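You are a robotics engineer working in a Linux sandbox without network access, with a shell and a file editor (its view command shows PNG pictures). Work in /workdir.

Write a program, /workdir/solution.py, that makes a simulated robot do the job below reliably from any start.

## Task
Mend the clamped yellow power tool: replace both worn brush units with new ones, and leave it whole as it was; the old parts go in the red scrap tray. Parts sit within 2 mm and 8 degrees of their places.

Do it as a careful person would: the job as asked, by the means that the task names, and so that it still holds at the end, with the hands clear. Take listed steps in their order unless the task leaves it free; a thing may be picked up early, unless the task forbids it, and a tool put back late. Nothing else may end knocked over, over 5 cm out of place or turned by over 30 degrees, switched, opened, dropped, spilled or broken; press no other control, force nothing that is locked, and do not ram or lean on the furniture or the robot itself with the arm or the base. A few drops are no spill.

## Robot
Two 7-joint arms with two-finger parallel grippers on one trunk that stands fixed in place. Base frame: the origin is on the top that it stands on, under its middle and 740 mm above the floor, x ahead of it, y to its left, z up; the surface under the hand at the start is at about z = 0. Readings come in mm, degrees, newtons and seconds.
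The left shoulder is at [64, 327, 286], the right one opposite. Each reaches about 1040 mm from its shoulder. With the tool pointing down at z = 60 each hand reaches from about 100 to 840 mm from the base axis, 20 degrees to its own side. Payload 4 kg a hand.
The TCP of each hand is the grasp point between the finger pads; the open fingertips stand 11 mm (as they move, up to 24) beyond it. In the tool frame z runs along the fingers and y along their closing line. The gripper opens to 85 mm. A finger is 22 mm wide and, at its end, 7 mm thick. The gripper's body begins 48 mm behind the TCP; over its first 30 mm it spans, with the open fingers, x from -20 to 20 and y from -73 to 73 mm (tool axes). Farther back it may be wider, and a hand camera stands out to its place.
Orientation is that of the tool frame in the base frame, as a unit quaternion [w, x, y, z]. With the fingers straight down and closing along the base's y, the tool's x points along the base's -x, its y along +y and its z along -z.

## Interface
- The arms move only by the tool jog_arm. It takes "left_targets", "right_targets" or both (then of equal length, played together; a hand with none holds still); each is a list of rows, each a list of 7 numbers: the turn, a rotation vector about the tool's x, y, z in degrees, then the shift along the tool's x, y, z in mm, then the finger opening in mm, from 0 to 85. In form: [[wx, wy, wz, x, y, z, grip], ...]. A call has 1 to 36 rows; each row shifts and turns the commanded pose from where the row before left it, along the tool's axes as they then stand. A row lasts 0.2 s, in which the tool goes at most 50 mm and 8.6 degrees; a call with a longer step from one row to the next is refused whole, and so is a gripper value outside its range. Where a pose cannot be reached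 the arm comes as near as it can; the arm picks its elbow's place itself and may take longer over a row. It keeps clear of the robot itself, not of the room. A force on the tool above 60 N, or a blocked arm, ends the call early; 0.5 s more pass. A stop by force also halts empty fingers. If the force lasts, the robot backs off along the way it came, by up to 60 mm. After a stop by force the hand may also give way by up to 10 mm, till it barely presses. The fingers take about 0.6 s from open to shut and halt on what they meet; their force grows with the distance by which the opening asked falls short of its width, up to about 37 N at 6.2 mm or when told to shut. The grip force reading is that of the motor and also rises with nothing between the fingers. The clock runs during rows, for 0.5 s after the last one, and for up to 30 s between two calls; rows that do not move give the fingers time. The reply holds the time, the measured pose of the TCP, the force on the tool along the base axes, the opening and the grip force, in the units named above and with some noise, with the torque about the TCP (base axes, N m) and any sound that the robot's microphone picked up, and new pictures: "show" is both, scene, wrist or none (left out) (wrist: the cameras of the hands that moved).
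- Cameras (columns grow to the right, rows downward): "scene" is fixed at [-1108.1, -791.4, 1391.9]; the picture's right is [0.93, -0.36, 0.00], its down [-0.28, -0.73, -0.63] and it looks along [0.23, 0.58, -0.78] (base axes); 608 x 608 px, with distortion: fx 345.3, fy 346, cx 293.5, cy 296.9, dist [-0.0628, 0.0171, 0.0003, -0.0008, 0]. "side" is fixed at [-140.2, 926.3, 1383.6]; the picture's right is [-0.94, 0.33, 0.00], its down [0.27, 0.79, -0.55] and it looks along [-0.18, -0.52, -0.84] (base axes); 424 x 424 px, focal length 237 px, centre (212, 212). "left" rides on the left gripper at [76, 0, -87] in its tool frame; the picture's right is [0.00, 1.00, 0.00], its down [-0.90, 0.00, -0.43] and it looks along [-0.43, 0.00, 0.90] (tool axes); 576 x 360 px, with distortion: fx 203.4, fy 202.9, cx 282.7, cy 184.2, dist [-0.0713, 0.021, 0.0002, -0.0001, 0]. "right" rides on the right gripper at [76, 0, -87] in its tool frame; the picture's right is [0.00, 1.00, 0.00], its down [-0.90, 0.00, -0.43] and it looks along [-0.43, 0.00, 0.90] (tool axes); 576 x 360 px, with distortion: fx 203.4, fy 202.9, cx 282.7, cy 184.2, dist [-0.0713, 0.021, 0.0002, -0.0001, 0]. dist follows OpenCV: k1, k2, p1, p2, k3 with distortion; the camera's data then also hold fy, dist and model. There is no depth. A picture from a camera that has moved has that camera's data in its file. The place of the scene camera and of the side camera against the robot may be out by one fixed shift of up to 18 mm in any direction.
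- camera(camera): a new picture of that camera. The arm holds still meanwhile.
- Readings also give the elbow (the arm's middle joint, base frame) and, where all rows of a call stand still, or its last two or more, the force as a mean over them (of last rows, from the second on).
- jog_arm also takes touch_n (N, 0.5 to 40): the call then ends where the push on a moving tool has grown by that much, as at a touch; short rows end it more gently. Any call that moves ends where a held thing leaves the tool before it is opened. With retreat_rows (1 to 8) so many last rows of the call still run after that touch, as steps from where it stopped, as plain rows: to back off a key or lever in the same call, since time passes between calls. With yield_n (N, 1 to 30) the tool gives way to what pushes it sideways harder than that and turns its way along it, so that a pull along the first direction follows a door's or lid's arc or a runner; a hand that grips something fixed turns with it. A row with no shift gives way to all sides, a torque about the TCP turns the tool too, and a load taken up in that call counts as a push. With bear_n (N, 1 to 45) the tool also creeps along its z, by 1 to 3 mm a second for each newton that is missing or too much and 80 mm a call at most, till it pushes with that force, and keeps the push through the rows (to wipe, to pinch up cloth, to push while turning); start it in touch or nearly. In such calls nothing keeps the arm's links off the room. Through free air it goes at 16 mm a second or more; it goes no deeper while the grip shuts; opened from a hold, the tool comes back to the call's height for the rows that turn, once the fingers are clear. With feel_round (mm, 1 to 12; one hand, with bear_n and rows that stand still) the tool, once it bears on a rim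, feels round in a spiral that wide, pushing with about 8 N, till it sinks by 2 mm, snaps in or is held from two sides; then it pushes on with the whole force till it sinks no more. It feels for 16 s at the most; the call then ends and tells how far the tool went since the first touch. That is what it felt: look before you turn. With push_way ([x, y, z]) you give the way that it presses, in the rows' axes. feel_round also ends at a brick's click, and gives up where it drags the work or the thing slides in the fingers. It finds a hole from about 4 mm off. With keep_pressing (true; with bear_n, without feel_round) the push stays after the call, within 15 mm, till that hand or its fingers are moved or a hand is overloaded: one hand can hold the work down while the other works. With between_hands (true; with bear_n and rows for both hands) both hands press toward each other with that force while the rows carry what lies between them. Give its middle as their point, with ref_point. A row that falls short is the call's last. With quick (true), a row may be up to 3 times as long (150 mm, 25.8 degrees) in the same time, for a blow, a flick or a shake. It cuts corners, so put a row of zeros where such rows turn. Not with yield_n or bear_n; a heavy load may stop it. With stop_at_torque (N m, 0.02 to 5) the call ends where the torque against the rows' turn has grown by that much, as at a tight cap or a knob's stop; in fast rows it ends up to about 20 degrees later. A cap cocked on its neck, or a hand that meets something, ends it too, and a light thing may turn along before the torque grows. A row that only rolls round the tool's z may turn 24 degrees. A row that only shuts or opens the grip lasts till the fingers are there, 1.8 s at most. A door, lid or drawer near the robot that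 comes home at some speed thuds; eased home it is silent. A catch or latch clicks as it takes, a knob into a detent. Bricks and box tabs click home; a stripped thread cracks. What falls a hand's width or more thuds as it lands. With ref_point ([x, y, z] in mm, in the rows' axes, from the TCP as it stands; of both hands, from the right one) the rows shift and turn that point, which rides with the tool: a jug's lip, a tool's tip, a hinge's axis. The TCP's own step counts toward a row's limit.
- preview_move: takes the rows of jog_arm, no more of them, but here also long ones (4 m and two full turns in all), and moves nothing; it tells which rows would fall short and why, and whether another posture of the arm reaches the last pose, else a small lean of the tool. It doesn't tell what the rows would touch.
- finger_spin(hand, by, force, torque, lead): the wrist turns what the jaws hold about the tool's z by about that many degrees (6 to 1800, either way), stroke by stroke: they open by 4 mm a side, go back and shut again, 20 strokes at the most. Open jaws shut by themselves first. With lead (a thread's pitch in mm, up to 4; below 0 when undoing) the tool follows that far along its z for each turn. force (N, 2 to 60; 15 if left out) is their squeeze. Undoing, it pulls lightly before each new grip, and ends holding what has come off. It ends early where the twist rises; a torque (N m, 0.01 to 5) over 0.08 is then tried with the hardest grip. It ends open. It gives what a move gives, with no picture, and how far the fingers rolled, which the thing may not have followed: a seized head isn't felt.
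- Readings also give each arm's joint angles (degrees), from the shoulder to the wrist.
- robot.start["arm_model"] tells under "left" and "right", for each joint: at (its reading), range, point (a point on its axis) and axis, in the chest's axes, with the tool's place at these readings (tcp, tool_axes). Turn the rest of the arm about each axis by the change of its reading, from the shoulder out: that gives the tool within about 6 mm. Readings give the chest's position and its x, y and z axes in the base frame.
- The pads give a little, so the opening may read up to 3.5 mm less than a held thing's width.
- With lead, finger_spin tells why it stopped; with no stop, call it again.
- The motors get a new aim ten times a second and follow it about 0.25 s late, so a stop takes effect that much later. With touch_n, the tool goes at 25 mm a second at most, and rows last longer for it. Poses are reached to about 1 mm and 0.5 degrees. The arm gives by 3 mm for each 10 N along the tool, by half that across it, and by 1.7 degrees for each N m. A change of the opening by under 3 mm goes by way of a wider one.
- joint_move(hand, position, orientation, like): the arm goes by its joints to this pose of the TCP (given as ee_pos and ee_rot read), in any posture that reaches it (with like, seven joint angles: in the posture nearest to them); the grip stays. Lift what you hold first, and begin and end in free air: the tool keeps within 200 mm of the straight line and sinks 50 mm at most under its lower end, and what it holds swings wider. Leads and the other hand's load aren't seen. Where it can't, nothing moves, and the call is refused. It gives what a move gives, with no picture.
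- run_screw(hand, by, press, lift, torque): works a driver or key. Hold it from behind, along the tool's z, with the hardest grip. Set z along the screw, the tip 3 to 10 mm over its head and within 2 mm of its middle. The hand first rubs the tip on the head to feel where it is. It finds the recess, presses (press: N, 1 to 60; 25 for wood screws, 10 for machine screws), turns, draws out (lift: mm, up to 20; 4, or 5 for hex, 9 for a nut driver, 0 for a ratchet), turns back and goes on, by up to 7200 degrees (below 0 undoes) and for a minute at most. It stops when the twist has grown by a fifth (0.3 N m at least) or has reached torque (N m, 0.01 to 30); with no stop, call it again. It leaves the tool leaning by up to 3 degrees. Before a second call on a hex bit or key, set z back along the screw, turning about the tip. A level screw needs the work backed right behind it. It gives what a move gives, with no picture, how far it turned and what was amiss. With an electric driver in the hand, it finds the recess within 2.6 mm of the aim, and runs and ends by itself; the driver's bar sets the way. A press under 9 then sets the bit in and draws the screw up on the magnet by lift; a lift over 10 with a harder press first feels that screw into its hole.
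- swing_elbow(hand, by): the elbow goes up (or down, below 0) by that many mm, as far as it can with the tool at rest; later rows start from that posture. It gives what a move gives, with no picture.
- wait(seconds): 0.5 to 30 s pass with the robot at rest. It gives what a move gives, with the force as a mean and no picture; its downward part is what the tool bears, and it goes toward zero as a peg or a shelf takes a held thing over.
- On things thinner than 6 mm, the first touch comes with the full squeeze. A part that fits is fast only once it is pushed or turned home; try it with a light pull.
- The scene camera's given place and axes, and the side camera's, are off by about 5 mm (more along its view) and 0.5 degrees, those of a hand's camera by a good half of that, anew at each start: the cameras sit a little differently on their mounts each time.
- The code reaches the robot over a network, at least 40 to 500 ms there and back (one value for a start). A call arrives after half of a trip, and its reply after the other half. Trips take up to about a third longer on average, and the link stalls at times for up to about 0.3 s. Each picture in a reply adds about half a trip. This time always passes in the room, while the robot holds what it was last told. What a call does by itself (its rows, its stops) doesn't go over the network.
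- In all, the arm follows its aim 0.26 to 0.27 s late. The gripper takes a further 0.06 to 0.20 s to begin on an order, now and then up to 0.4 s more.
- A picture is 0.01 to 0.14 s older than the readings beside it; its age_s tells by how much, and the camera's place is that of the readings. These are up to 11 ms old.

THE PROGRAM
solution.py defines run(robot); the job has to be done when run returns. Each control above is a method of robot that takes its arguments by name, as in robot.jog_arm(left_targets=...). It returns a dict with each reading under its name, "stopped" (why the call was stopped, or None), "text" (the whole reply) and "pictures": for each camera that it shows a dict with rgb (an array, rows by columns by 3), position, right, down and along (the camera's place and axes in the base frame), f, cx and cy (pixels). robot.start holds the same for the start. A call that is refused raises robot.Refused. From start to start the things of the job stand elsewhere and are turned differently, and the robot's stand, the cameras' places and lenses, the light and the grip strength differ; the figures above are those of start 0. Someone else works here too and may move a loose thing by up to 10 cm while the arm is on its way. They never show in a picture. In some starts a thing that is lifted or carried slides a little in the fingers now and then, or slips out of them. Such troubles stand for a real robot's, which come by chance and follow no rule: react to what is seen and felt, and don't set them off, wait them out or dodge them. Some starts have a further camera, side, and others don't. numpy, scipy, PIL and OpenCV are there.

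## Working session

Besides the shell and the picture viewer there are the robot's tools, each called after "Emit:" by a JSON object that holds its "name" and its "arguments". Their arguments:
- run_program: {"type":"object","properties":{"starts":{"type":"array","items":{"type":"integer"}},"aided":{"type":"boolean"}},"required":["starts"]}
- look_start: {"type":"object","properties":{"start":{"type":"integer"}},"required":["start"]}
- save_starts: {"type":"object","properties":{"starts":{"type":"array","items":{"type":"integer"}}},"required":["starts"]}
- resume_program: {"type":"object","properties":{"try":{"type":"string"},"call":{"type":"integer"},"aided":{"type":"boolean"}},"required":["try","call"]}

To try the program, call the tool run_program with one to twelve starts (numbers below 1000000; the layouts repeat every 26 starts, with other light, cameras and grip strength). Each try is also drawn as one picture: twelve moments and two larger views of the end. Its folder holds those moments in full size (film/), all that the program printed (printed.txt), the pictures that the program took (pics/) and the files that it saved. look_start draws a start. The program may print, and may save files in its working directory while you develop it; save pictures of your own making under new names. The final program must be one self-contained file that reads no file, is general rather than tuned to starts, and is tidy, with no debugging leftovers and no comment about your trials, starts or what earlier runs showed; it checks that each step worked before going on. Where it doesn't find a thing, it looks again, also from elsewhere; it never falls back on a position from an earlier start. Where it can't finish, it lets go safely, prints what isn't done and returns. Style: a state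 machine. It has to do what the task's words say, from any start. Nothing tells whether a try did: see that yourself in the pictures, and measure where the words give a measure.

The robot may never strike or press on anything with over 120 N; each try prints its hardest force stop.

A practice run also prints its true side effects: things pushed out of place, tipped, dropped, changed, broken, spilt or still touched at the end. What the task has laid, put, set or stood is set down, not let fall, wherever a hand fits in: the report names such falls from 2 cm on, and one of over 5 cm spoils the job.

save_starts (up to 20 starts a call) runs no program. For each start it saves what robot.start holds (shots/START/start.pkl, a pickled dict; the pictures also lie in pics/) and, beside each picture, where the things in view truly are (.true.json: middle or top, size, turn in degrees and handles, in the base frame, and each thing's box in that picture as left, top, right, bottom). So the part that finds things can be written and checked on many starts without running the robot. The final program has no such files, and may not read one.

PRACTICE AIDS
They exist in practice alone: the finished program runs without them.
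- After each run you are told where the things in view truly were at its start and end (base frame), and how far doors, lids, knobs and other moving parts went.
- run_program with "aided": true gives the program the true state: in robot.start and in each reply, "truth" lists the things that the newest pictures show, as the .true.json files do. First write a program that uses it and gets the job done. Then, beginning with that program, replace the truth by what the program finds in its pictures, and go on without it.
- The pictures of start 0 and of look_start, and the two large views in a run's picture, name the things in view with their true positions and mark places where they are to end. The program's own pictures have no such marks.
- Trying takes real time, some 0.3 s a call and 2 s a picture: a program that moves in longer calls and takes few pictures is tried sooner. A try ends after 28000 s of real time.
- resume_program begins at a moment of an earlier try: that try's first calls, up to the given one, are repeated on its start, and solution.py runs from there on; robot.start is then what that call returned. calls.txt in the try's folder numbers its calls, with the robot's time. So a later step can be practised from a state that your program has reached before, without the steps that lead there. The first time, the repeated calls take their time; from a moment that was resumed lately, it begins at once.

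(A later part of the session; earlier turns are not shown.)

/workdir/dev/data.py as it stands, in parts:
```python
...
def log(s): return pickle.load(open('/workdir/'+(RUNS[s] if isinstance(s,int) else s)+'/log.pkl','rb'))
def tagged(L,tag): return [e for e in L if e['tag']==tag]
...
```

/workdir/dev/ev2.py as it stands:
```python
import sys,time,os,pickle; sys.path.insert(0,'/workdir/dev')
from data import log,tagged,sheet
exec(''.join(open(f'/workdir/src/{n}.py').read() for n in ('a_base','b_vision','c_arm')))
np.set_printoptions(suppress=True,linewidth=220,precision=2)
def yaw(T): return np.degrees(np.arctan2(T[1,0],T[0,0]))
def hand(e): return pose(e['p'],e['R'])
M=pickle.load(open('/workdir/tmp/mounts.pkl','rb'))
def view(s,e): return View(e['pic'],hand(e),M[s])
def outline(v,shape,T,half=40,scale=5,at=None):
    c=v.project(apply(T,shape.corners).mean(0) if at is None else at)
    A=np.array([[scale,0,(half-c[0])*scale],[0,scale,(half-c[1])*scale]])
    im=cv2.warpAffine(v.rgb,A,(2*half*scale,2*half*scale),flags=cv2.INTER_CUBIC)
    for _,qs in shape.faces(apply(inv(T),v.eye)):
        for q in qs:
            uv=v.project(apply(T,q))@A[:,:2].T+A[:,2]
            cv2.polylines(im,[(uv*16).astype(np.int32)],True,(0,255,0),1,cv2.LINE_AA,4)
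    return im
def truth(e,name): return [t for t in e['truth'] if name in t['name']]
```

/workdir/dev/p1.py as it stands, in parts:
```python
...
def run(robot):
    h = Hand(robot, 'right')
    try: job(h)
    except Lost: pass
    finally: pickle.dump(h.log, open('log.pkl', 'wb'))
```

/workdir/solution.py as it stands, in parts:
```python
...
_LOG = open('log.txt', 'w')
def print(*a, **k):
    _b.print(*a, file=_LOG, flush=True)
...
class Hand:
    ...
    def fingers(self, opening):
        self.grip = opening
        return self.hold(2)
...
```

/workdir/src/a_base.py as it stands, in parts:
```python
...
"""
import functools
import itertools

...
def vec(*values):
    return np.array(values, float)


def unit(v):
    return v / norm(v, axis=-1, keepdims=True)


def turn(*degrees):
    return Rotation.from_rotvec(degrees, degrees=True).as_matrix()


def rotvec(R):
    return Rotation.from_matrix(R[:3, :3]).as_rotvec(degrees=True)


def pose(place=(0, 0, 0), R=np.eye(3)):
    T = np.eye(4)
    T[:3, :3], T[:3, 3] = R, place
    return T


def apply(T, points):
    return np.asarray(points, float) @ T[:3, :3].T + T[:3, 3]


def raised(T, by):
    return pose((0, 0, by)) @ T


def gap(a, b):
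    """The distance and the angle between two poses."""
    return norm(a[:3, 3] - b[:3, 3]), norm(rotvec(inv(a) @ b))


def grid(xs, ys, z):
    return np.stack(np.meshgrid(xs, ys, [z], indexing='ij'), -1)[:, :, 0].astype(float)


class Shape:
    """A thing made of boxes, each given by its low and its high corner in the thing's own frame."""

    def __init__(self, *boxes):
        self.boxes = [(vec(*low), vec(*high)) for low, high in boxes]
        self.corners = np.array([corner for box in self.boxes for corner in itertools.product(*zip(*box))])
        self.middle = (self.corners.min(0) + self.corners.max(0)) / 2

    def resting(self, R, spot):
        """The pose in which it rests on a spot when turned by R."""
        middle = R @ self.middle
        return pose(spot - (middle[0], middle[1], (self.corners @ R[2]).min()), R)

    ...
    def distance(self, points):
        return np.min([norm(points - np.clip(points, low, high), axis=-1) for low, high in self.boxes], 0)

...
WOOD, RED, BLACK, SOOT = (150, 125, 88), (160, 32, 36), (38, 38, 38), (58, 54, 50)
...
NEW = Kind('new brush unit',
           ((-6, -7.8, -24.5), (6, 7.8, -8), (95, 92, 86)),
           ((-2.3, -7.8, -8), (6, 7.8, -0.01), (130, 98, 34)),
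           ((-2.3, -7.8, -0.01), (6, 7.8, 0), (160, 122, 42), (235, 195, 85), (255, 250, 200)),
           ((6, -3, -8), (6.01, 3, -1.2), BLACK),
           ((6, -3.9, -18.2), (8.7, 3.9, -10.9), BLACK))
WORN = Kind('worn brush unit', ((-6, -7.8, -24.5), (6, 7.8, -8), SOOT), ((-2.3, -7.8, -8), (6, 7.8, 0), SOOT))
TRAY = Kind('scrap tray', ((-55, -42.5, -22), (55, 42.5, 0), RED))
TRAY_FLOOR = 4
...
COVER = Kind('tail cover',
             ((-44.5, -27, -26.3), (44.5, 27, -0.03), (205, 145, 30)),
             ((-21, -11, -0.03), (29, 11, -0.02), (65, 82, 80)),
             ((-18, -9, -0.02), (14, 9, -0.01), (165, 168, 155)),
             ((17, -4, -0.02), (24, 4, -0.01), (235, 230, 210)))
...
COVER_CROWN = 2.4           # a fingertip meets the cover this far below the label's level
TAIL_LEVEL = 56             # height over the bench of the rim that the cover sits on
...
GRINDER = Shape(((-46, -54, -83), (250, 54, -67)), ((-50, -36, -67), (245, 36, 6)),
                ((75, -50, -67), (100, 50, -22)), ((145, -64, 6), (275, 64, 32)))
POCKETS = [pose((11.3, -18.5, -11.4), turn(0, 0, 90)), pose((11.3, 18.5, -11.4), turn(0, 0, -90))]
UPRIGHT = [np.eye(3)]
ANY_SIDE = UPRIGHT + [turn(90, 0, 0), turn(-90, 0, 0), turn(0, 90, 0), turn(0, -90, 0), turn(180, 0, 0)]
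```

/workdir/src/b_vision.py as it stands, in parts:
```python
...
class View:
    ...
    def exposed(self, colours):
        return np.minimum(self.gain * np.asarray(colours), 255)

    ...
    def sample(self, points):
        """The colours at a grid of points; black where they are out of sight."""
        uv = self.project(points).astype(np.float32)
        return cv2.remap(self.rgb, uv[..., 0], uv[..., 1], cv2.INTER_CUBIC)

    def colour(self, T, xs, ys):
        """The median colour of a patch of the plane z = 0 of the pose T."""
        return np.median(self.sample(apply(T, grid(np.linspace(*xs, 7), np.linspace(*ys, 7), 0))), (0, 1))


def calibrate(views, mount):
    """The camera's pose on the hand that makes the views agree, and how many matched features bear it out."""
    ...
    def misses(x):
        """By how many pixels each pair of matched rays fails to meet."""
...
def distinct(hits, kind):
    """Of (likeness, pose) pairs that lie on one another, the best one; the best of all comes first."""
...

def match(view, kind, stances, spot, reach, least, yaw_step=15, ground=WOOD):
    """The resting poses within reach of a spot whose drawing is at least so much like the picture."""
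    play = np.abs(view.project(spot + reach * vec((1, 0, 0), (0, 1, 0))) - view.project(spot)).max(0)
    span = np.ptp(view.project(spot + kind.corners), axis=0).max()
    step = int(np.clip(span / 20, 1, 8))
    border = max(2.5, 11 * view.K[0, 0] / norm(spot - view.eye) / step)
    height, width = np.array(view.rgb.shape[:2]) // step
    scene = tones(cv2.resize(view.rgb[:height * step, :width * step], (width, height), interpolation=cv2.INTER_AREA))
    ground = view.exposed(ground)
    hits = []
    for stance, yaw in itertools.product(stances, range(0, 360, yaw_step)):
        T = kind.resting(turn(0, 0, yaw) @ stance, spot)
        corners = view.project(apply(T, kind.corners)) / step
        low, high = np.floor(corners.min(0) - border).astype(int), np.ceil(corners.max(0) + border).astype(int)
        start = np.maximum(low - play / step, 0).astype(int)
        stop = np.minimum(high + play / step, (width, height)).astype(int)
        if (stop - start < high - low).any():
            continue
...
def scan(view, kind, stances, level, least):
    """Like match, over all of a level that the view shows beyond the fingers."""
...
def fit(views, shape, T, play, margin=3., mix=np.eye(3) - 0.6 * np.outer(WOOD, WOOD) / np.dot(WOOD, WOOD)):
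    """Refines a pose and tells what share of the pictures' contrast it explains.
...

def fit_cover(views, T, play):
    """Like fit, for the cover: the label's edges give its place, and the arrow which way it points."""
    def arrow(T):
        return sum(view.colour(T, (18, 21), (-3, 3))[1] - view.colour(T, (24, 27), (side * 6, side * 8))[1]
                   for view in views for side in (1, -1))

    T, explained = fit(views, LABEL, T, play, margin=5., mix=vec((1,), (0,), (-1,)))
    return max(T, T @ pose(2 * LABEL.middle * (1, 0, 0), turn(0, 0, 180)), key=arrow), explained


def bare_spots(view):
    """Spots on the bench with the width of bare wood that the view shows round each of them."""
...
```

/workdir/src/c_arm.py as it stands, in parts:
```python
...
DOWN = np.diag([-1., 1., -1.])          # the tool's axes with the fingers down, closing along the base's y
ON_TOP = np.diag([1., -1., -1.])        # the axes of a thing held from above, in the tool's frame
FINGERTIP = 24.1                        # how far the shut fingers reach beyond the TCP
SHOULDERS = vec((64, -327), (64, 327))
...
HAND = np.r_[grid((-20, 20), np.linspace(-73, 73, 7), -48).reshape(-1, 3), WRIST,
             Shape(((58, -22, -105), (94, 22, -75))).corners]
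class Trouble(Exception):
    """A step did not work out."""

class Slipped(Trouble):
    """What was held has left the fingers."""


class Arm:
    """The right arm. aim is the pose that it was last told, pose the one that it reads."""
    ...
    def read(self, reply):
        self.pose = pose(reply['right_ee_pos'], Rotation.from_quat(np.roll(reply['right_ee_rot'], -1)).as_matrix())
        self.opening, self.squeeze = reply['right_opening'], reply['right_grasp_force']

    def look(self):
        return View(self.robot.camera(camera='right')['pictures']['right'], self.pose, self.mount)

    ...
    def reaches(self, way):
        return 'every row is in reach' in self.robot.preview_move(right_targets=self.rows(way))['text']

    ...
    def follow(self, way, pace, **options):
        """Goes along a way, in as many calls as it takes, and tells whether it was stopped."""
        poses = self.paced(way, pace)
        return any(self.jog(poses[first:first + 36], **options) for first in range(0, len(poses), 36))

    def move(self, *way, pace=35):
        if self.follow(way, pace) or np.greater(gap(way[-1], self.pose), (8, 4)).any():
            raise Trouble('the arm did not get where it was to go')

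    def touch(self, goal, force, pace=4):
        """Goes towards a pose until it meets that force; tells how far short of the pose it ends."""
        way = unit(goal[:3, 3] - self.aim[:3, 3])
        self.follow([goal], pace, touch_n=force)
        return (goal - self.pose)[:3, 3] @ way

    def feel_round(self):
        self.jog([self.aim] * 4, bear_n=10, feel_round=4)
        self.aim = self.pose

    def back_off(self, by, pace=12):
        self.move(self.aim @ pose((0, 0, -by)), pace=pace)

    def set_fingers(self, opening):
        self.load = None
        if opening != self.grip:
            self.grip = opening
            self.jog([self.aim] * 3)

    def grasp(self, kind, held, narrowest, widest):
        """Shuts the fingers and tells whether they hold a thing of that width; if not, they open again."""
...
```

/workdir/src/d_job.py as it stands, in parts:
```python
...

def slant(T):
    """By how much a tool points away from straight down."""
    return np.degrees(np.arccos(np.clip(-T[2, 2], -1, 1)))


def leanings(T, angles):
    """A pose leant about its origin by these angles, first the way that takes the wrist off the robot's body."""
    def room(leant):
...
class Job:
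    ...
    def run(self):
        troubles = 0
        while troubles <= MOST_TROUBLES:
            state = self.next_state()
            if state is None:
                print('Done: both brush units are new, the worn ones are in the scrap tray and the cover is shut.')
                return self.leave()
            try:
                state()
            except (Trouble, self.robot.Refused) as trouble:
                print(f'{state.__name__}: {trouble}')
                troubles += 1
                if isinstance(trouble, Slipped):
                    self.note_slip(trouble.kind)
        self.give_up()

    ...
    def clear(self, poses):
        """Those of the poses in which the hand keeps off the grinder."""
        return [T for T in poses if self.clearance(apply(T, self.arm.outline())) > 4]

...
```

```bash
cd /workdir; python3 - <<'EOF'
p='src/a_base.py'; s=open(p).read()
s=s.replace("import functools\n","import collections\nimport contextlib\nimport functools\n")
s=s.replace('''class Shape:
    """A thing made''','''def slant(T):
    """By how much a tool points away from straight down."""
    return np.degrees(np.arccos(np.clip(-T[2, 2], -1, 1)))


class Shape:
    """A thing made''')
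open(p,'w').write(s)

p='src/b_vision.py'; s=open(p).read()
s=s.replace("def match(view, kind, stances, spot, reach, least, yaw_step=15, ground=WOOD):","def match(view, kind, stances, spot, reach, least, yaw_step=15):")
s=s.replace("    ground = view.exposed(ground)\n","    ground = view.exposed(WOOD)\n")
s=s.replace('''def fit_cover(views, T, play):
    """Like fit, for the cover: the label's edges give its place, and the arrow which way it points."""
    def arrow(T):
        return sum(view.colour(T, (18, 21), (-3, 3))[1] - view.colour(T, (24, 27), (side * 6, side * 8))[1]
                   for view in views for side in (1, -1))

''','''def refine(views, kind, T, play):
    """Like fit; of the cover, the label's edges give the place and its arrow which way it points."""
    def arrow(T):
        return sum(view.colour(T, (18, 21), (-3, 3))[1] - view.colour(T, (24, 27), (side * 6, side * 8))[1]
                   for view in views for side in (1, -1))

    if kind is not COVER:
        return fit(views, kind, T, play)
''')
s+='''

def content(view, home, pocket):
    """What a pocket shows: a brass cap brighter than the housing, a grey one, or the yellow housing in shadow."""
    cap, housing = view.colour(home @ pocket, (-0.5, 4.2), (-5, 5)), view.colour(home, (50, 62), (-10, 10))
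    if cap[1] > 0.85 * housing[1]:
        return 'new'
    return 'worn' if cap[0] < 1.9 * cap[2] else 'empty'


def soot(view, tray):
    """The square millimetres of the scrap tray that look dark and not red."""
    cells = apply(tray, grid(np.arange(-50, 51), np.arange(-38, 39), -10))
    red, green, _ = np.moveaxis(view.sample(cells).astype(float), -1, 0)
    return cells[(red < 0.6 * np.median(red)) & (red < 1.8 * green)]
'''
open(p,'w').write(s)

p='src/c_arm.py'; s=open(p).read()
s=s.replace('''class Slipped(Trouble):
    """What was held has left the fingers."""
''','''class OutOfReach(Trouble):
    """The arm has no way to a pose."""


class NotFound(Trouble):
    """A thing was not seen from anywhere."""


class Slipped(Trouble):
    """What was held has left the fingers."""

    def __init__(self, kind):
        super().__init__(f'the {kind.name} has left the fingers')
        self.kind = kind
''')
s=s.replace('''    def move(self, *way, pace=35):
        if self.follow(way, pace) or''','''    def move(self, *way, pace=35):
        if all(max(gap(self.aim, T)) < 0.7 for T in way):
            return
        if self.follow(way, pace) or''')
s=s.replace('''    def feel_round(self):''','''    def descend(self, goal):
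        """Goes straight up or down to a pose, feeling its way at the heights where things stand."""
        wary = min(self.aim[2, 3], 130) - goal[2, 3]
        self.move(raised(goal, wary) if wary > 3 else goal)
        if wary > 3 and self.touch(goal, 8, pace=5) > 3:
            raise Trouble('the hand met something on its way down')

    def feel_round(self):''')
open(p,'w').write(s)
EOF
cat > src/d_skills.py <<'EOF'

# ---------------------------------------------------------------- grips

# tool is the tool's pose in the thing's frame, held the thing's pose in the tool once the pads have squared it.
Grip = collections.namedtuple('Grip', 'tool held narrowest widest')

COVER_GRIP = pose((0, 0, -4.4), ON_TOP)
UNIT_GRIP = pose((2.5, 0, 16), ON_TOP)


def cover_grips(T):
    tools = [inv(COVER_GRIP) @ pose(R=turn(0, pitch, 0)) for pitch in (0, 12, -12)]
    return [Grip(tool, inv(tool), 53, 62) for tool in tools if slant(T @ tool) < 30]


def unit_grips(T):
    """Ways to take a brush unit from the bench, those that are fit for seating it first."""
    grips = []
    for pitch, side, roll in itertools.product((0, 45, -45, 90, -90, 135, -135), (0, 180, 90, -90),
                                               (0, 10, -10, 18, -18, 25, -25)):
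        tip, narrowest = ((-2.5, 0, -8.1), 13) if pitch == side == 0 else ((0, 0, -14), 10)
        square, tool = [pose(tip, turn(0, 0, side) @ turn(0, pitch, 0) @ turn(angle, 0, 0) @ ON_TOP)
                        @ pose((0, 0, -FINGERTIP)) for angle in (0, roll)]
        if slant(T @ tool) < 50 and abs((T @ square)[2, 1]) < 0.3:
            headroom = apply(T @ tool, grid((-11, 11), (-20, 20), FINGERTIP))[..., 2].min() - NEW.spot(T)[2]
            back = pose((0, 0, max(0, 1.5 - headroom) / (T @ tool)[2, 2]))
            grips.append(Grip(tool @ back, inv(square @ back), narrowest, 19))
    return grips


def scrap_grips(T):
    return sorted(unit_grips(T), key=lambda grip: round(slant(T @ grip.tool)))


def pocket_grips():
    """A seated unit is taken by its cap, with the camera over either side of it."""
    return [Grip(tool, inv(tool), 13, 19) for tool in (inv(UNIT_GRIP) @ pose(R=turn(0, 0, yaw)) for yaw in (0, 180))]


def leanings(T, angles):
    """A pose leant about its origin by these angles, the ways that take the wrist furthest off the robot's body."""
    def room(leant):
        return norm(apply(leant, (0, 0, -150))[:2] - np.r_[SHOULDERS, [(0, 0)]], axis=1).min()

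    for angle in angles:
        axes = np.arange(8 if angle else 1) * np.pi / 4
        turns = [turn(angle * np.cos(axis), angle * np.sin(axis), 0) for axis in axes]
        yield from sorted((pose(T[:3, 3], R @ T[:3, :3]) for R in turns), key=room, reverse=True)[:3]


# ---------------------------------------------------------------- skills

LOOKOUTS = [(230, -20), (420, -20), (250, -330), (250, 220)]
LOOKOUT_LEVEL = 330


class Skills:
    """Getting about, finding things, taking and leaving them."""

    def __init__(self, robot):
        self.arm = Arm(robot)
        self.home = None                                        # the shut cover's pose, which places the grinder
        self.places = {COVER: [], NEW: [], WORN: [], TRAY: []}  # the spots where each kind was last seen
        self.misses = []                                        # the spots that did not turn out as they looked

    def clearance(self, points):
        """How near points come to the grinder."""
        return np.inf if self.home is None else GRINDER.distance(apply(inv(self.home), points)).min()

    def fits(self, T):
        """Whether the hand keeps off the grinder and the bench in a pose."""
        return self.clearance(apply(T, self.arm.outline())) > 4 and apply(T, HAND)[:, 2].min() > 12

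    def missed(self, spot, within):
        return sum(norm(miss[:2] - spot[:2]) < within for miss in self.misses)

    def routes(self, goal):
        """Level ways that pass over the grinder and in front of the trunk, from above the hand to above a pose."""
        start, outline = self.arm.aim, self.arm.outline()
        shares = np.linspace(0, 1, 17)
        places = np.outer(1 - shares, start[:2, 3]) + np.outer(shares, goal[:2, 3])
        radius = min(*norm(places[[0, -1]], axis=1), 170)
        places[1:-1, 0] = np.maximum(places[1:-1, 0], np.sqrt(np.maximum(radius ** 2 - places[1:-1, 1] ** 2, 0)))
        turns = Slerp((0, 1), Rotation.from_matrix([start[:3, :3], goal[:3, :3]]))(shares).as_matrix()
        swing = rotvec(turns[-1] @ turns[0].T)[2]
        lowest = 110 if norm(places[-1] - places[0]) > 80 or abs(swing) > 45 else 0
        for extra in (0, -360 * np.sign(swing)) if abs(swing) > 45 else (0,):
            way = np.array([pose((*place, 0), turn(0, 0, extra * share) @ R)
                            for place, share, R in zip(places, shares, turns)])
            swept = np.concatenate([apply(T, outline) for T in way])
            tried = np.inf
            for level in sorted(np.maximum((start[2, 3], goal[2, 3]), lowest), reverse=True):
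                while self.clearance(swept + (0, 0, level)) < 12:
                    level += 6
                if level < tried - 20:
                    tried = level
                    yield raised(way, level)

    def go(self, goals, above=0., opening=None):
        """Goes to so far above the first of these poses that is in reach, and tells which that is."""
        arm = self.arm
        for index, goal in enumerate(goals):
            stop = raised(goal, above)
            for way in self.routes(stop):
                if arm.reaches([*way, stop, goal]):
                    arm.move(way[0])
                    if opening is not None:
                        arm.set_fingers(opening)
                    arm.move(*way[1:])
                    arm.descend(stop)
                    return index
        raise OutOfReach('the place is out of reach')

    def look_from(self, goals):
        self.go(goals)
        return self.arm.look()

    def look_at(self, spot, far):
        """A view of a spot, from that far off or else from further."""
        return self.look_from(filter(self.fits, (
            T @ pose((-35, 0, -far - more)) for more, yaw in itertools.product((0, 40, 80), (0, -90))
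            for T in leanings(pose(spot, turn(0, 0, yaw) @ DOWN), (0, 20)))))

    def lookouts(self):
        """Pairs of views from high above one part of the bench after another."""
        for x, y in LOOKOUTS:
            with contextlib.suppress(OutOfReach):
                yield [self.look_from([pose((x, y + shift, LOOKOUT_LEVEL), DOWN)]) for shift in (40, -40)]

    def credible(self, view, kind, hits, least):
        """The hits that are neither hidden by the grinder nor scrapped already, marked down for misses near them."""
        kept = []
        for likeness, T in hits:
            middle = apply(T, kind.middle)
            hidden = kind is not COVER and self.clearance(np.linspace(middle, view.eye, 40)) == 0
            scrapped = kind is WORN and any(norm(middle - spot) < 50 for spot in self.places[TRAY][:1])
            likeness -= 0.1 * self.missed(middle, 15)
            if likeness >= least and not hidden and not scrapped:
                kept.append((likeness, T))
        return distinct(kept, kind)

    def suggested(self, views, kind, stances):
        """The spots where two of these far views show a kind, or one shows it plainly; the likeliest first."""
        hits = [hit for view in views for hit in self.credible(view, kind, scan(view, kind, stances, 0, 0.5), 0.5)]
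        spots = []
        for likeness, T in distinct(hits, kind):
            if likeness > 0.68 or sum(norm(kind.spot(other) - kind.spot(T)) < 15 for _, other in hits) > 1:
                spots.append(kind.spot(T))
        return spots[:3]

    def leads(self, kind, stances):
        """Spots to look at, and from how far: where a kind was last seen, then wherever the lookouts suggest."""
        yield from itertools.product(self.places[kind][:3], (95, 170))
        for views in self.lookouts():
            yield from ((spot, 95) for spot in self.suggested(views, kind, stances))

    def locate(self, kind, stances):
        """A close view of a kind, and the poses that it shows it in."""
        least = 0.6
        for spot, far in self.leads(kind, stances):
            with contextlib.suppress(OutOfReach):
                view = self.look_at(spot, far)
                hits = (self.credible(view, kind, match(view, kind, stances, spot, 60, least), least)
                        or self.credible(view, kind, scan(view, kind, stances, spot[2], least), least))
                if hits:
                    self.places[kind] = ([kind.spot(T) for _, T in hits]
                                         + [old for old in self.places[kind] if norm(old - spot) > 60])
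                    return view, [T for _, T in hits]
        raise NotFound(f'no {kind.name} is to be seen')

    def examine(self, kind, stances, T, earlier):
        """The exact pose of a thing right under the hand, from a new view and an earlier one."""
        view = self.arm.look()
        for _, seen in match(view, kind, stances, kind.spot(T), 14, 0.62, yaw_step=10)[:1]:
            seen, explained = refine([earlier, view], kind, seen, (3, 3, 3, *8 * abs(seen[2, :3]).round()))
            if explained > 0.55:
                return seen
        self.misses.append(kind.spot(T))
        raise Trouble(f'the {kind.name} is not where it was seen')

    def take(self, kind, stances, grips_for, opening, hover):
        """Finds a loose thing, grasps it and lifts it off its ground."""
        arm = self.arm
        view, found = self.locate(kind, stances)
        for _ in range(3):
            options = [(T, grip) for grips in itertools.zip_longest(*map(grips_for, found))
                       for T, grip in zip(found, grips) if grip and (kind is COVER or self.fits(T @ grip.tool))]
            seen, grip = options[self.go([T @ grip.tool for T, grip in options], hover, opening)]
            found = [T := self.examine(kind, stances, seen, view)]
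            if gap(T, seen)[1] < 20:
                break
        else:
            raise Trouble(f'the views disagree on how the {kind.name} lies')
        self.reach_for(kind, T, grip, hover)
        upward = abs(T[2, :3]).round()
        there, explained = refine([arm.look()], kind, T, (*2 - 2 * upward, *4 * upward))
        if explained < 0.4 or gap(there, T)[0] > 4:
            raise Trouble(f'the {kind.name} is not between the fingers')
        self.seize(kind, T, grip)
        self.places[kind] = [spot for spot in self.places[kind] if norm(spot - kind.spot(T)) > 20]
        arm.move(raised(arm.aim, 14), pace=4)

    def reach_for(self, kind, T, grip, hover):
        self.arm.move(raised(T @ grip.tool, hover), pace=8)
        if self.arm.touch(T @ grip.tool, 4) > 3:
            raise Trouble(f'the fingers met something on their way to the {kind.name}')

    def seize(self, kind, T, grip):
        """Shuts the fingers on a thing in the pose T, which centres it between them."""
        off = (inv(self.arm.pose) @ T - inv(grip.tool))[:3, 3] * (1, 0, 1)
        if not self.arm.grasp(kind, pose(off) @ grip.held, grip.narrowest, grip.widest):
            self.misses.append(kind.spot(T))
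            raise Trouble(f'the fingers did not get hold of the {kind.name}')

    def set_down(self, goals):
        """Lowers what is held until it touches, at the first of these poses that is in reach; gives its spot."""
        arm = self.arm
        goal = goals[self.go(goals, 22)]
        if not 1.5 < arm.touch(raised(goal, -10), 3, pace=3) < 20:
            self.misses.append(goal[:3, 3])
            raise Trouble(f'the {arm.load.name} did not meet the ground where it should')
        spot = arm.load.spot(goal @ arm.held)
        arm.set_fingers(min(arm.width + 16, 85))
        arm.back_off(30)
        return spot

    def press(self, goals, force):
        """Presses with shut fingers at the first of these poses in reach; tells how far above it they stop."""
        goal = goals[self.go(goals, 10, opening=0)]
        proud = self.arm.touch(raised(goal, -5), force, pace=1.5) - 5
        self.arm.back_off(12)
        return proud
EOF
cat > src/e_job.py <<'EOF'

# ---------------------------------------------------------------- the job

# Poses of the tool, in the cover's frame, that show the grinder and what stands round it from many sides.
SIGHTS = [pose((5, -40, 90), turn(0, 0, 90) @ ON_TOP),
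          pose((-70, -40, 70), turn(0, -30, 0) @ turn(0, 0, 90) @ ON_TOP),
          pose((-35, 0, 90), ON_TOP),
          pose((5, 10, 150), turn(15, -10, 0) @ turn(0, 0, -90) @ ON_TOP),
          pose((-50, 0, 70), turn(0, -15, 0) @ ON_TOP),
          pose((0, 0, 41), ON_TOP)]
OVER_TAIL = pose((-35, 0, 68), ON_TOP)
PARKING = vec(330, -330, 0)     # things are set aside on bare bench near here, in front of the right shoulder
MOST_STEPS, MOST_TROUBLES = 90, 12


class Job(Skills):
    """The state machine. Each state is a method; next_state picks the one that the job's status calls for."""

    def __init__(self, robot):
        super().__init__(robot)
        self.failures = (Trouble, robot.Refused)
        self.overview = None                # views of the bench from high above
        self.calibrated = False
        self.shut = None                    # the shut cover's pose as it looks from the hand that grips it
        self.cover = 'shut'                 # shut, astray, parked or on
        self.pockets = ['worn', 'worn']     # worn, empty, loose, jammed or new
        self.scrapped, self.lost = 0, 0     # worn units seen in the tray, and those not found again
        self.soot = 0                       # the area that the former fill
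        self.checks = []                    # states that are due as soon as the hand is empty
        self.regrip = False                 # what is held has to be set down and taken anew

    def run(self):
        troubles = 0
        for _ in range(MOST_STEPS):
            state = self.next_state()
            if state is None or troubles > MOST_TROUBLES:
                break
            try:
                state()
            except self.failures as trouble:
                print(f'{state.__name__}: {trouble}')
                troubles += 1
                if isinstance(trouble, Slipped):
                    self.note_slip(trouble.kind)
        self.leave()
        self.report()

    def next_state(self):
        load, mended = self.arm.load, self.pockets == ['new', 'new']
        if not self.calibrated:
            return self.find_grinder if self.home is None else self.survey
        if load is COVER:
            return self.close_cover if mended and not self.regrip else self.set_aside
        if load is NEW:
            return self.set_aside if self.regrip else self.seat_unit
        if load is WORN:
            return self.scrap_unit
        if not mended and self.cover != 'parked':
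            return self.open_cover if self.cover == 'shut' else self.fetch_cover
        if 'loose' in self.pockets:
            return self.press_unit
        if self.checks:
            return self.checks[0]
        if self.scrapped + self.lost + self.pockets.count('worn') < 2:
            return self.gather_unit
        if 'worn' in self.pockets or 'jammed' in self.pockets:
            return self.pull_unit
        if not mended:
            return self.fetch_unit
        return {'parked': self.fetch_cover, 'astray': self.fetch_cover, 'on': self.press_cover}.get(self.cover)

    def note_slip(self, kind):
        below = apply(self.arm.pose @ self.arm.held, kind.middle) * (1, 1, 0)
        self.places[kind].insert(0, below)
        if kind is COVER:
            self.cover = 'astray'
            on_grinder = below + (0, 0, TAIL_LEVEL)
            self.places[COVER].insert(int(self.clearance(on_grinder) > 0), on_grinder)
        elif kind is NEW:
            self.checks = [self.check_pockets]

    # ------------------------------------------------------------ states

    def find_grinder(self):
        for views in self.lookouts():
            for _, rough in scan(views[0], COVER, UPRIGHT, TAIL_LEVEL, 0.42)[:4]:
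                for _, T in match(views[0], COVER, UPRIGHT, COVER.spot(rough), 15, 0.42, yaw_step=5)[:1]:
                    T, explained = refine(views, COVER, T, (4, 4, 0, 0, 0, 5))
                    if explained > 0.85:
                        self.home, self.overview = T, views
                        return
        raise NotFound('the grinder is not to be seen')

    def survey(self):
        """Looks at the grinder from many sides, which calibrates the camera and shows the spares and the tray."""
        views = []
        for sight in SIGHTS:
            with contextlib.suppress(OutOfReach):
                views.append(self.look_from([self.home @ sight]))
        mount, support = calibrate(self.overview + views, self.arm.mount)
        home, explained = refine(views, COVER, self.home, (4, 4, 3, 0, 0, 3))
        if support < 100 or explained < 0.85:
            self.home = None
            raise Trouble('the views of the grinder do not agree')
        self.arm.mount, self.home, self.calibrated = mount, home, True
        for kind in NEW, TRAY:
            self.places[kind] = self.suggested(self.overview + views, kind, UPRIGHT)

    def open_cover(self):
        arm, grip = self.arm, cover_grips(self.home)[0]
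        self.go([self.home @ grip.tool], 30, opening=85)
        self.reach_for(COVER, self.home, grip, 30)
        self.seize(COVER, self.home, grip)
        self.shut = self.cover_in_hand()
        self.cover, self.checks = 'astray', [self.check_pockets]
        arm.move(raised(arm.aim, 14), pace=3)
        arm.move(raised(arm.aim, 20), pace=8)

    def cover_in_hand(self):
        arm = self.arm
        T, explained = refine([arm.look()], COVER, arm.pose @ arm.held, (3, 1, 3, 3, 3, 2))
        if explained < 0.7 or np.greater(gap(T, arm.pose @ arm.held), (12, 10)).any():
            self.regrip = True
            raise Trouble('the cover sits badly in the fingers')
        arm.held = inv(arm.pose) @ T
        return T

    def set_aside(self):
        """Stands what is held on bare bench; a unit that can't be stood from this grip is laid down."""
        arm, kind = self.arm, self.arm.load
        spots, room = bare_spots(self.overview[-1])
        for taken in self.places[COVER][:self.cover == 'parked'] + self.places[NEW] + self.misses:
            room = np.minimum(room, norm((spots - taken)[:, :2], axis=1) - 30)
        merit = np.minimum(room, 100) - 0.1 * norm(spots - PARKING, axis=1)
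        goals = []
        for stance, spot in itertools.product(UPRIGHT if kind is COVER else ANY_SIDE, spots[np.argsort(-merit)[:4]]):
            tools = [kind.resting(self.home[:3, :3] @ turn(0, 0, yaw) @ stance, spot) @ inv(arm.held)
                     for yaw in (0, 90, 180, 270)]
            goals += sorted((T for T in tools if slant(T) < 52 and self.fits(T)), key=lambda T: gap(T, arm.aim)[1])
        self.places[kind].insert(0, self.set_down(goals))
        if kind is COVER:
            self.cover = 'parked'

    def check_pockets(self):
        view = self.look_from([self.home @ OVER_TAIL])
        for index, pocket in enumerate(POCKETS):
            seen = content(view, self.home, pocket)
            if seen != 'new':
                self.pockets[index] = seen
            elif self.pockets[index] not in ('new', 'jammed'):
                self.pockets[index] = 'loose'
        self.checks.pop(0)

    def pull_unit(self):
        index = next(index for index, state in enumerate(self.pockets) if state in ('worn', 'jammed'))
        kind, pocket = WORN if self.pockets[index] == 'worn' else NEW, self.home @ POCKETS[index]
        grips = sorted(pocket_grips(), key=lambda grip: gap(pocket @ grip.tool, pose(R=DOWN))[1])
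        grip = grips[self.go([pocket @ grip.tool for grip in grips], 20, opening=30)]
        self.checks = [self.check_pockets]
        self.reach_for(kind, pocket, grip, 20)
        self.seize(kind, pocket, grip)
        self.pockets[index], self.regrip = 'empty', True
        self.checks.insert(0, self.check_tray) if kind is WORN else None
        self.arm.move(raised(self.arm.aim, 15), pace=3)

    def scrap_unit(self):
        arm = self.arm
        view, (tray, *_) = self.locate(TRAY, UPRIGHT)
        taken = soot(view, tray)
        spots = [TRAY.spot(tray) + (shift, 0, TRAY_FLOOR) for shift in (17, -17)]
        spot = min(spots, key=lambda spot: (self.missed(spot, 20), (norm(taken - spot, axis=1) < 20).sum() // 50))
        goals = []
        for T in leanings(pose(R=DOWN), (0,)), leanings(pose(spot, DOWN), (12, 22, 30)):
            pass
        for T in leanings(pose(spot, DOWN), (0, 12, 22, 30)):
            middle, lowest = apply(T @ arm.held, WORN.middle), apply(T, arm.outline())[:, 2].min()
            goals.append(pose(spot - (*middle[:2], lowest)) @ T)
        self.places[WORN] = [self.set_down(goals)]

    def check_tray(self):
        view, (tray, *_) = self.locate(TRAY, UPRIGHT)
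        area = len(soot(view, tray))
        if area > self.soot + 100:
            self.scrapped, self.soot = self.scrapped + 1, area
        self.checks.pop(0)

    def gather_unit(self):
        """Picks up a worn unit that is neither in its pocket nor in the tray."""
        try:
            self.take(WORN, ANY_SIDE, scrap_grips, opening=36, hover=20)
        except NotFound:
            self.lost += 1
            raise
        finally:
            self.checks = [self.check_tray] if self.arm.held is not None else []

    def fetch_unit(self):
        self.take(NEW, ANY_SIDE, unit_grips, opening=32, hover=20)
        self.regrip = gap(self.arm.held, UNIT_GRIP)[1] > 1

    def seat_unit(self):
        arm, index = self.arm, self.pockets.index('empty')
        pocket = self.home @ POCKETS[index]
        self.go([pocket @ inv(arm.held)], 32)
        slid, _ = fit([arm.look()], NEW, arm.pose @ arm.held, (0, 0, 3, 0, 0, 0), margin=-1.5)
        arm.held = inv(arm.pose) @ slid
        goal = pocket @ inv(arm.held)
        arm.move(raised(goal, 15), pace=5)
        if arm.touch(raised(goal, -3), 6, pace=2) > 7:
            arm.back_off(1.5)
            arm.feel_round()
        if arm.pose[2, 3] > goal[2, 3] + 4:
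            self.regrip = True
            arm.back_off(15, pace=4)
            raise Trouble('the new unit did not go into its pocket')
        arm.touch(raised(arm.aim, -5), 10, pace=1)
        arm.set_fingers(28)
        self.pockets[index] = 'loose'
        arm.back_off(15)

    def press_unit(self):
        """Presses a unit home, and tells by its height whether it is."""
        index = self.pockets.index('loose')
        goals = [raised(self.home @ POCKETS[index] @ grip.tool, FINGERTIP - UNIT_GRIP[2, 3]) for grip in pocket_grips()]
        proud = self.press(sorted(goals, key=lambda T: gap(T, self.arm.aim)[1]), 12)
        self.pockets[index] = 'jammed' if proud > 1.8 else 'new' if proud > -2.5 else 'empty'
        self.checks = [self.check_pockets]
        if self.pockets[index] != 'new':
            raise Trouble(f'the new unit is {proud:+.1f} mm off its seat')

    def fetch_cover(self):
        self.take(COVER, UPRIGHT, cover_grips, opening=85, hover=45)
        self.cover, self.regrip = 'astray', False

    def close_cover(self):
        """Lowers the cover along the housing's edge and pushes it till it snaps."""
        def tool(back, up):
            return self.shut @ pose((-back, 0, up)) @ inv(arm.held)

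        arm = self.arm
        self.go([tool(5, 0)], 40)
        self.cover_in_hand()
        arm.move(tool(1, 26), pace=5)
        if arm.touch(tool(0, 8), 5, pace=3) > 3 or arm.touch(tool(0, -8), 15, pace=1.5) > 11:
            self.regrip = True
            arm.move(tool(0, 35), pace=4)
            raise Trouble('the cover did not go down on its rim')
        arm.set_fingers(74)
        self.cover, self.places[COVER] = 'on', [COVER.spot(self.home)]
        arm.back_off(35)

    def press_cover(self):
        """Presses the cover home, and tells by its height and by sight whether it is."""
        proud = self.press([self.home @ pose((0, 0, FINGERTIP - COVER_CROWN), ON_TOP)], 15)
        seen, explained = refine([self.look_from([self.home @ OVER_TAIL])], COVER, self.home, (3, 3, 0, 0, 0, 3))
        if abs(proud) > 1.5 or explained < 0.8 or max(gap(seen, self.home)) > 1.5:
            self.cover = 'astray'
            raise Trouble('the cover is not flush')
        self.cover = 'shut'

    # ------------------------------------------------------------ the end

    def leave(self):
        """Sets down whatever is still held and takes the hand clear."""
        arm = self.arm
        if arm.load:
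            with contextlib.suppress(*self.failures):
                self.set_aside()
        with contextlib.suppress(*self.failures):
            if arm.load:
                arm.touch(raised(arm.aim, -arm.aim[2, 3]), 3)
                arm.set_fingers(min(arm.width + 16, 85))
            arm.move(raised(arm.aim, max(0, 190 - arm.aim[2, 3])))
            arm.set_fingers(85)

    def report(self):
        undone = [what for what, left in (
            (f'{2 - self.scrapped} worn unit(s) not in the scrap tray', self.scrapped < 2),
            (f"{2 - self.pockets.count('new')} new unit(s) not seated", self.pockets != ['new', 'new']),
            ('the cover is not shut', self.cover != 'shut')) if left]
        print('Not done: ' + '; '.join(undone) if undone else
              'Done: both brush units are new, the worn ones are in the scrap tray and the cover is shut.')


def run(robot):
    Job(robot).run()
EOF
rm src/d_job.py
python3 - <<'EOF'
p='/workdir/src/e_job.py'; s=open(p).read()
s=s.replace("""        for T in leanings(pose(R=DOWN), (0,)), leanings(pose(spot, DOWN), (12, 22, 30)):
            pass
""","")
s=s.replace("""        self.checks.insert(0, self.check_tray) if kind is WORN else None
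""","""        if kind is WORN:
            self.checks.insert(0, self.check_tray)
""")
s=s.replace("""            raise
        finally:
            self.checks = [self.check_tray] if self.arm.held is not None else []
""","""            raise
        self.checks = [self.check_tray]
""")
open(p,'w').write(s)
EOF
cat > dev/trace.py <<'EOF'


# ================================================================ development trace (not part of the program)
import pickle as _pickle, time as _time, traceback as _tb
np.set_printoptions(suppress=True, linewidth=250, precision=2)
_F = open('log.txt', 'w'); _LOG = []; _S = dict(state='', truth=[], t=0, n=0)
def _p(*a): print(*a, file=_F, flush=True)
def _d(T): return f'{T[:3,3].round(1)} yaw {np.degrees(np.arctan2(T[1,0],T[0,0])):.1f} z{T[:3,2].round(2)}'
class _Proxy:
    def __init__(s, robot): s.r = robot; s.start = robot.start; s.Refused = robot.Refused; s.job = None; s.no = 0
    def preview_move(s, **k):
        rep = s.r.preview_move(**k); _S['n'] += 1
        if 'every row is in reach' not in rep['text']: s.no += 1; s.why = rep['text'][:160].replace('\n', ' ')
        return rep
    def jog_arm(s, **k):
        if s.no: _p('      previews refused', s.no, s.why); s.no = 0
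        k = _meddle(s, k)
        rep = s.r.jog_arm(**k); _S['n'] += 1; _S['t'] = rep['time']
        T = pose(rep['right_ee_pos'], Rotation.from_quat(np.roll(rep['right_ee_rot'], -1)).as_matrix())
        heard = ' '.join(l for l in rep['text'].split('\n') if l.startswith('heard'))
        _p(f"   #{_S['n']} t{rep['time']:.0f} n{len(k['right_targets'])}", {a: b for a, b in k.items() if a != 'right_targets'} or '', _d(T), 'f', rep['right_force'], 'open', rep['right_opening'], rep['right_grasp_force'], (rep['stopped'] or '')[:40], heard)
        return rep
    def camera(s, **k):
        rep = s.r.camera(**k); _S['n'] += 1; a = s.job.arm
        _LOG.append(dict(tag=_S['state'], pic=rep['pictures']['right'], p=a.pose[:3, 3], R=a.pose[:3, :3], mount=a.mount, held=a.held, truth=rep.get('truth', [])))
        _p('   look', len(_LOG) - 1, *[f"| {t['name'][:4]} {t.get('centre')} y{t.get('yaw')} t{t.get('tilt')}" for t in rep.get('truth', []) if 'brush' in t['name'] or 'cover' in t['name'] or 'red scrap' in t['name']])
        return rep
def _meddle(proxy, k): return k
def _spy(name, show):
    f = globals()[name]
    def g(*a, **k):
        r = f(*a, **k); line = show(r, *a)
        if line: _p('      ' + name, line)
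        return r
    globals()[name] = g
_spy('fit', lambda r, views, shape, T, *a: f'{len(views)}v {_d(r[0])} q {r[1]:.2f} moved {(inv(T) @ r[0])[:3,3].round(1)}')
_spy('calibrate', lambda r, *a: f'{r[1]}')
_spy('content', lambda r, *a: r)
_spy('soot', lambda r, *a: f'{len(r)}')
_spy('match', lambda r, view, kind, st, spot, reach, *a: reach in (14, 60) and f'{kind.name} ' + ' | '.join(f'{l:.2f} {_d(T)}' for l, T in r[:4]) or '')
_spy('scan', lambda r, view, kind, *a: f'{kind.name} ' + ' | '.join(f'{l:.2f} {T[:2,3].round()}' for l, T in r[:6]))
def run(robot):
    proxy = _Proxy(robot); job = proxy.job = Job(proxy); t0 = _time.time()
    nxt, prs = job.next_state, job.press
    def next_state():
        st = nxt(); _S['state'] = st.__name__ if st else 'end'
        _p(f"== {_S['state']} cover={job.cover} {job.pockets} scrapped={job.scrapped} real {_time.time() - t0:.0f}", {k.name[:4]: np.round(v).tolist() for k, v in job.places.items() if v})
        return st
    def press(*a):
        r = prs(*a); _p(f'      proud {r:.2f}'); return r
    job.next_state, job.press = next_state, press
    _setup(job)
    try: job.run()
    except Exception: _p(_tb.format_exc()); print(_tb.format_exc()[-600:])
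    finally: _pickle.dump(_LOG, open('log.pkl', 'wb'))
def _setup(job): pass
EOF
cat > dev/build.sh <<'EOF'
#!/bin/bash
cd /workdir
cat src/a_base.py src/b_vision.py src/c_arm.py src/d_skills.py src/e_job.py > solution.py
for f in "$@"; do cat dev/$f.py >> solution.py; done
python3 -m pyflakes solution.py 2>/dev/null; python3 -m py_compile solution.py && wc -l solution.py
EOF
chmod +x dev/build.sh; dev/build.sh trace
sed -i "s/('a_base','b_vision','c_arm')/('a_base','b_vision','c_arm','d_skills','e_job')/" dev/ev2.py
cat > tmp/t6.py <<'EOF'
exec(open('/workdir/dev/ev2.py').read())
for s in range(0,25,3):
    L=log(s); out=[]
    for e in tagged(L,'scrap'):
        v=view(s,e); tr=match(v,TRAY,UPRIGHT,vec(40,-200,0),60,0.4); out.append(len(soot(v,tr[0][1])))
    for e in tagged(L,'new_far')+tagged(L,'new_near'):
        v=view(s,e); t0=time.time(); sp=apply(hand(e),(30,0,0))*(1,1,0)
        h=match(v,NEW,ANY_SIDE,sp,60 if e['tag']=='new_far' else 30,0.5); h2=match(v,NEW,ANY_SIDE[1:],sp,60 if e['tag']=='new_far' else 30,0.5)
        out.append([(round(l,2),int(T[2,2].round())) for l,T in h[:2]]+[round(h2[0][0],2) if h2 else 0])
    print(s,out,round(time.time()-t0,1))
T=NEW.resting(turn(0,0,180),vec(20,160,4)); g=unit_grips(T); print(len(g),g[0].held,UNIT_GRIP)
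for st in ANY_SIDE: print(len(unit_grips(NEW.resting(st,vec(20,160,4)))))
EOF
python3 tmp/t6.py
```

```text
1106 solution.py
0 [367, 1286, [(0.89, 1), (0.75, 1), 0.56], [(0.89, 1), 0.56], [(0.74, 1), 0.53], [(0.62, 1), 0.59]] 3.4
3 [345, 1323, [(0.85, 1), (0.76, 1), 0.54], [(0.83, 1), 0.53], [(0.64, 1), 0.51], [(0.75, 1), 0]] 2.7
6 [385, 1437, [(0.87, 1), (0.68, 1), 0.66], [(0.87, 1), 0.66], [(0.65, 1), 0.62], [(0.65, 0), 0.65]] 2.3
9 [336, 1291, [(0.86, 1), (0.77, 1), 0.52], [(0.85, 1), 0.54], [(0.58, 1), 0], [(0.7, 1), 0.5]] 2.6
12 [359, 1396, [(0.81, 1), (0.7, 1), 0], [(0.79, 1), 0], [0], [(0.59, 1), 0]] 2.5
15 [351, 1314, [(0.88, 1), (0.8, 1), 0.55], [(0.89, 1), 0.56], [(0.77, 1), 0.54], [(0.62, 0), 0.62]] 2.4
18 [362, 1407, [(0.89, 1), (0.77, 1), 0.55], [(0.86, 1), 0.56], [(0.51, 1), 0], [(0.58, 1), 0]] 2.5
21 [342, 1366, [(0.85, 1), (0.71, 1), 0.52], [(0.76, 1), 0], [0], [(0.79, 1), 0.52]] 2.2
24 [331, 1392, [(0.88, 1), (0.8, 1), 0.53], [(0.86, 1), 0.54], [(0.51, 0), 0.51], [0]] 2.4
68 [[ 1.   0.   0.   2.5]
 [-0.  -1.  -0.  -0. ]
 [-0.  -0.  -1.  16. ]
 [ 0.   0.   0.   1. ]] [[ 1.   0.   0.   2.5]
 [ 0.  -1.   0.   0. ]
 [ 0.   0.  -1.  16. ]
 [ 0.   0.   0.   1. ]]
68
34
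34
34
34
40
```

Emit:
{"name": "run_program", "arguments": {"starts": [3], "aided": true}}

```text
start 3: the program ran to its end; ended at 235 s after 190 calls; force stops 3, the hardest at 65 N; side effects: grinder tail leaflet is still touched; picture: runs/021_start3/film.png
truly, at the start (base frame, mm): tail cover middle [151.0, 5.0, 68.0], turned -90.0 degrees; scrap tray top [31.0, -210.0, 4.0], turned -93.0 degrees; grinder leaflet middle [472.0, 106.0, 133.0], turned -97.0 degrees; loose mains plug middle [427.0, -160.0, 12.0], turned -90.0 degrees; black mains lead middle [377.0, -194.0, 8.0]
truly, at the end (base frame, mm): tail cover middle [360.0, -360.0, 12.0], turned -90.0 degrees; worn brush unit middle [18.0, -215.0, 17.0], turned 90.0 degrees; scrap tray top [31.0, -210.0, 4.0], turned -93.0 degrees; grinder leaflet middle [524.0, 113.0, 133.0], turned -90.0 degrees
set_aside: the tail cover has left the fingers
check_tray: the arm did not get where it was to go
fetch_unit: the arm did not get where it was to go
fetch_unit: the arm did not get where it was to go
fetch_unit: the arm did not get where it was to go
fetch_unit: the arm did not get where it was to go
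fetch_unit: the arm did not get where it was to go
fetch_unit: the arm did not get where it was to go
fetch_unit: the arm did not get where it was to go
fetch_unit: the arm did not get where it was to go
fetch_unit: the arm did not get where it was to go
fetch_unit: the arm did not get where it was to go
fetch_unit: the arm did not get where it was to go
Not done: 2 new unit(s) not seated; the cover is not shut
```

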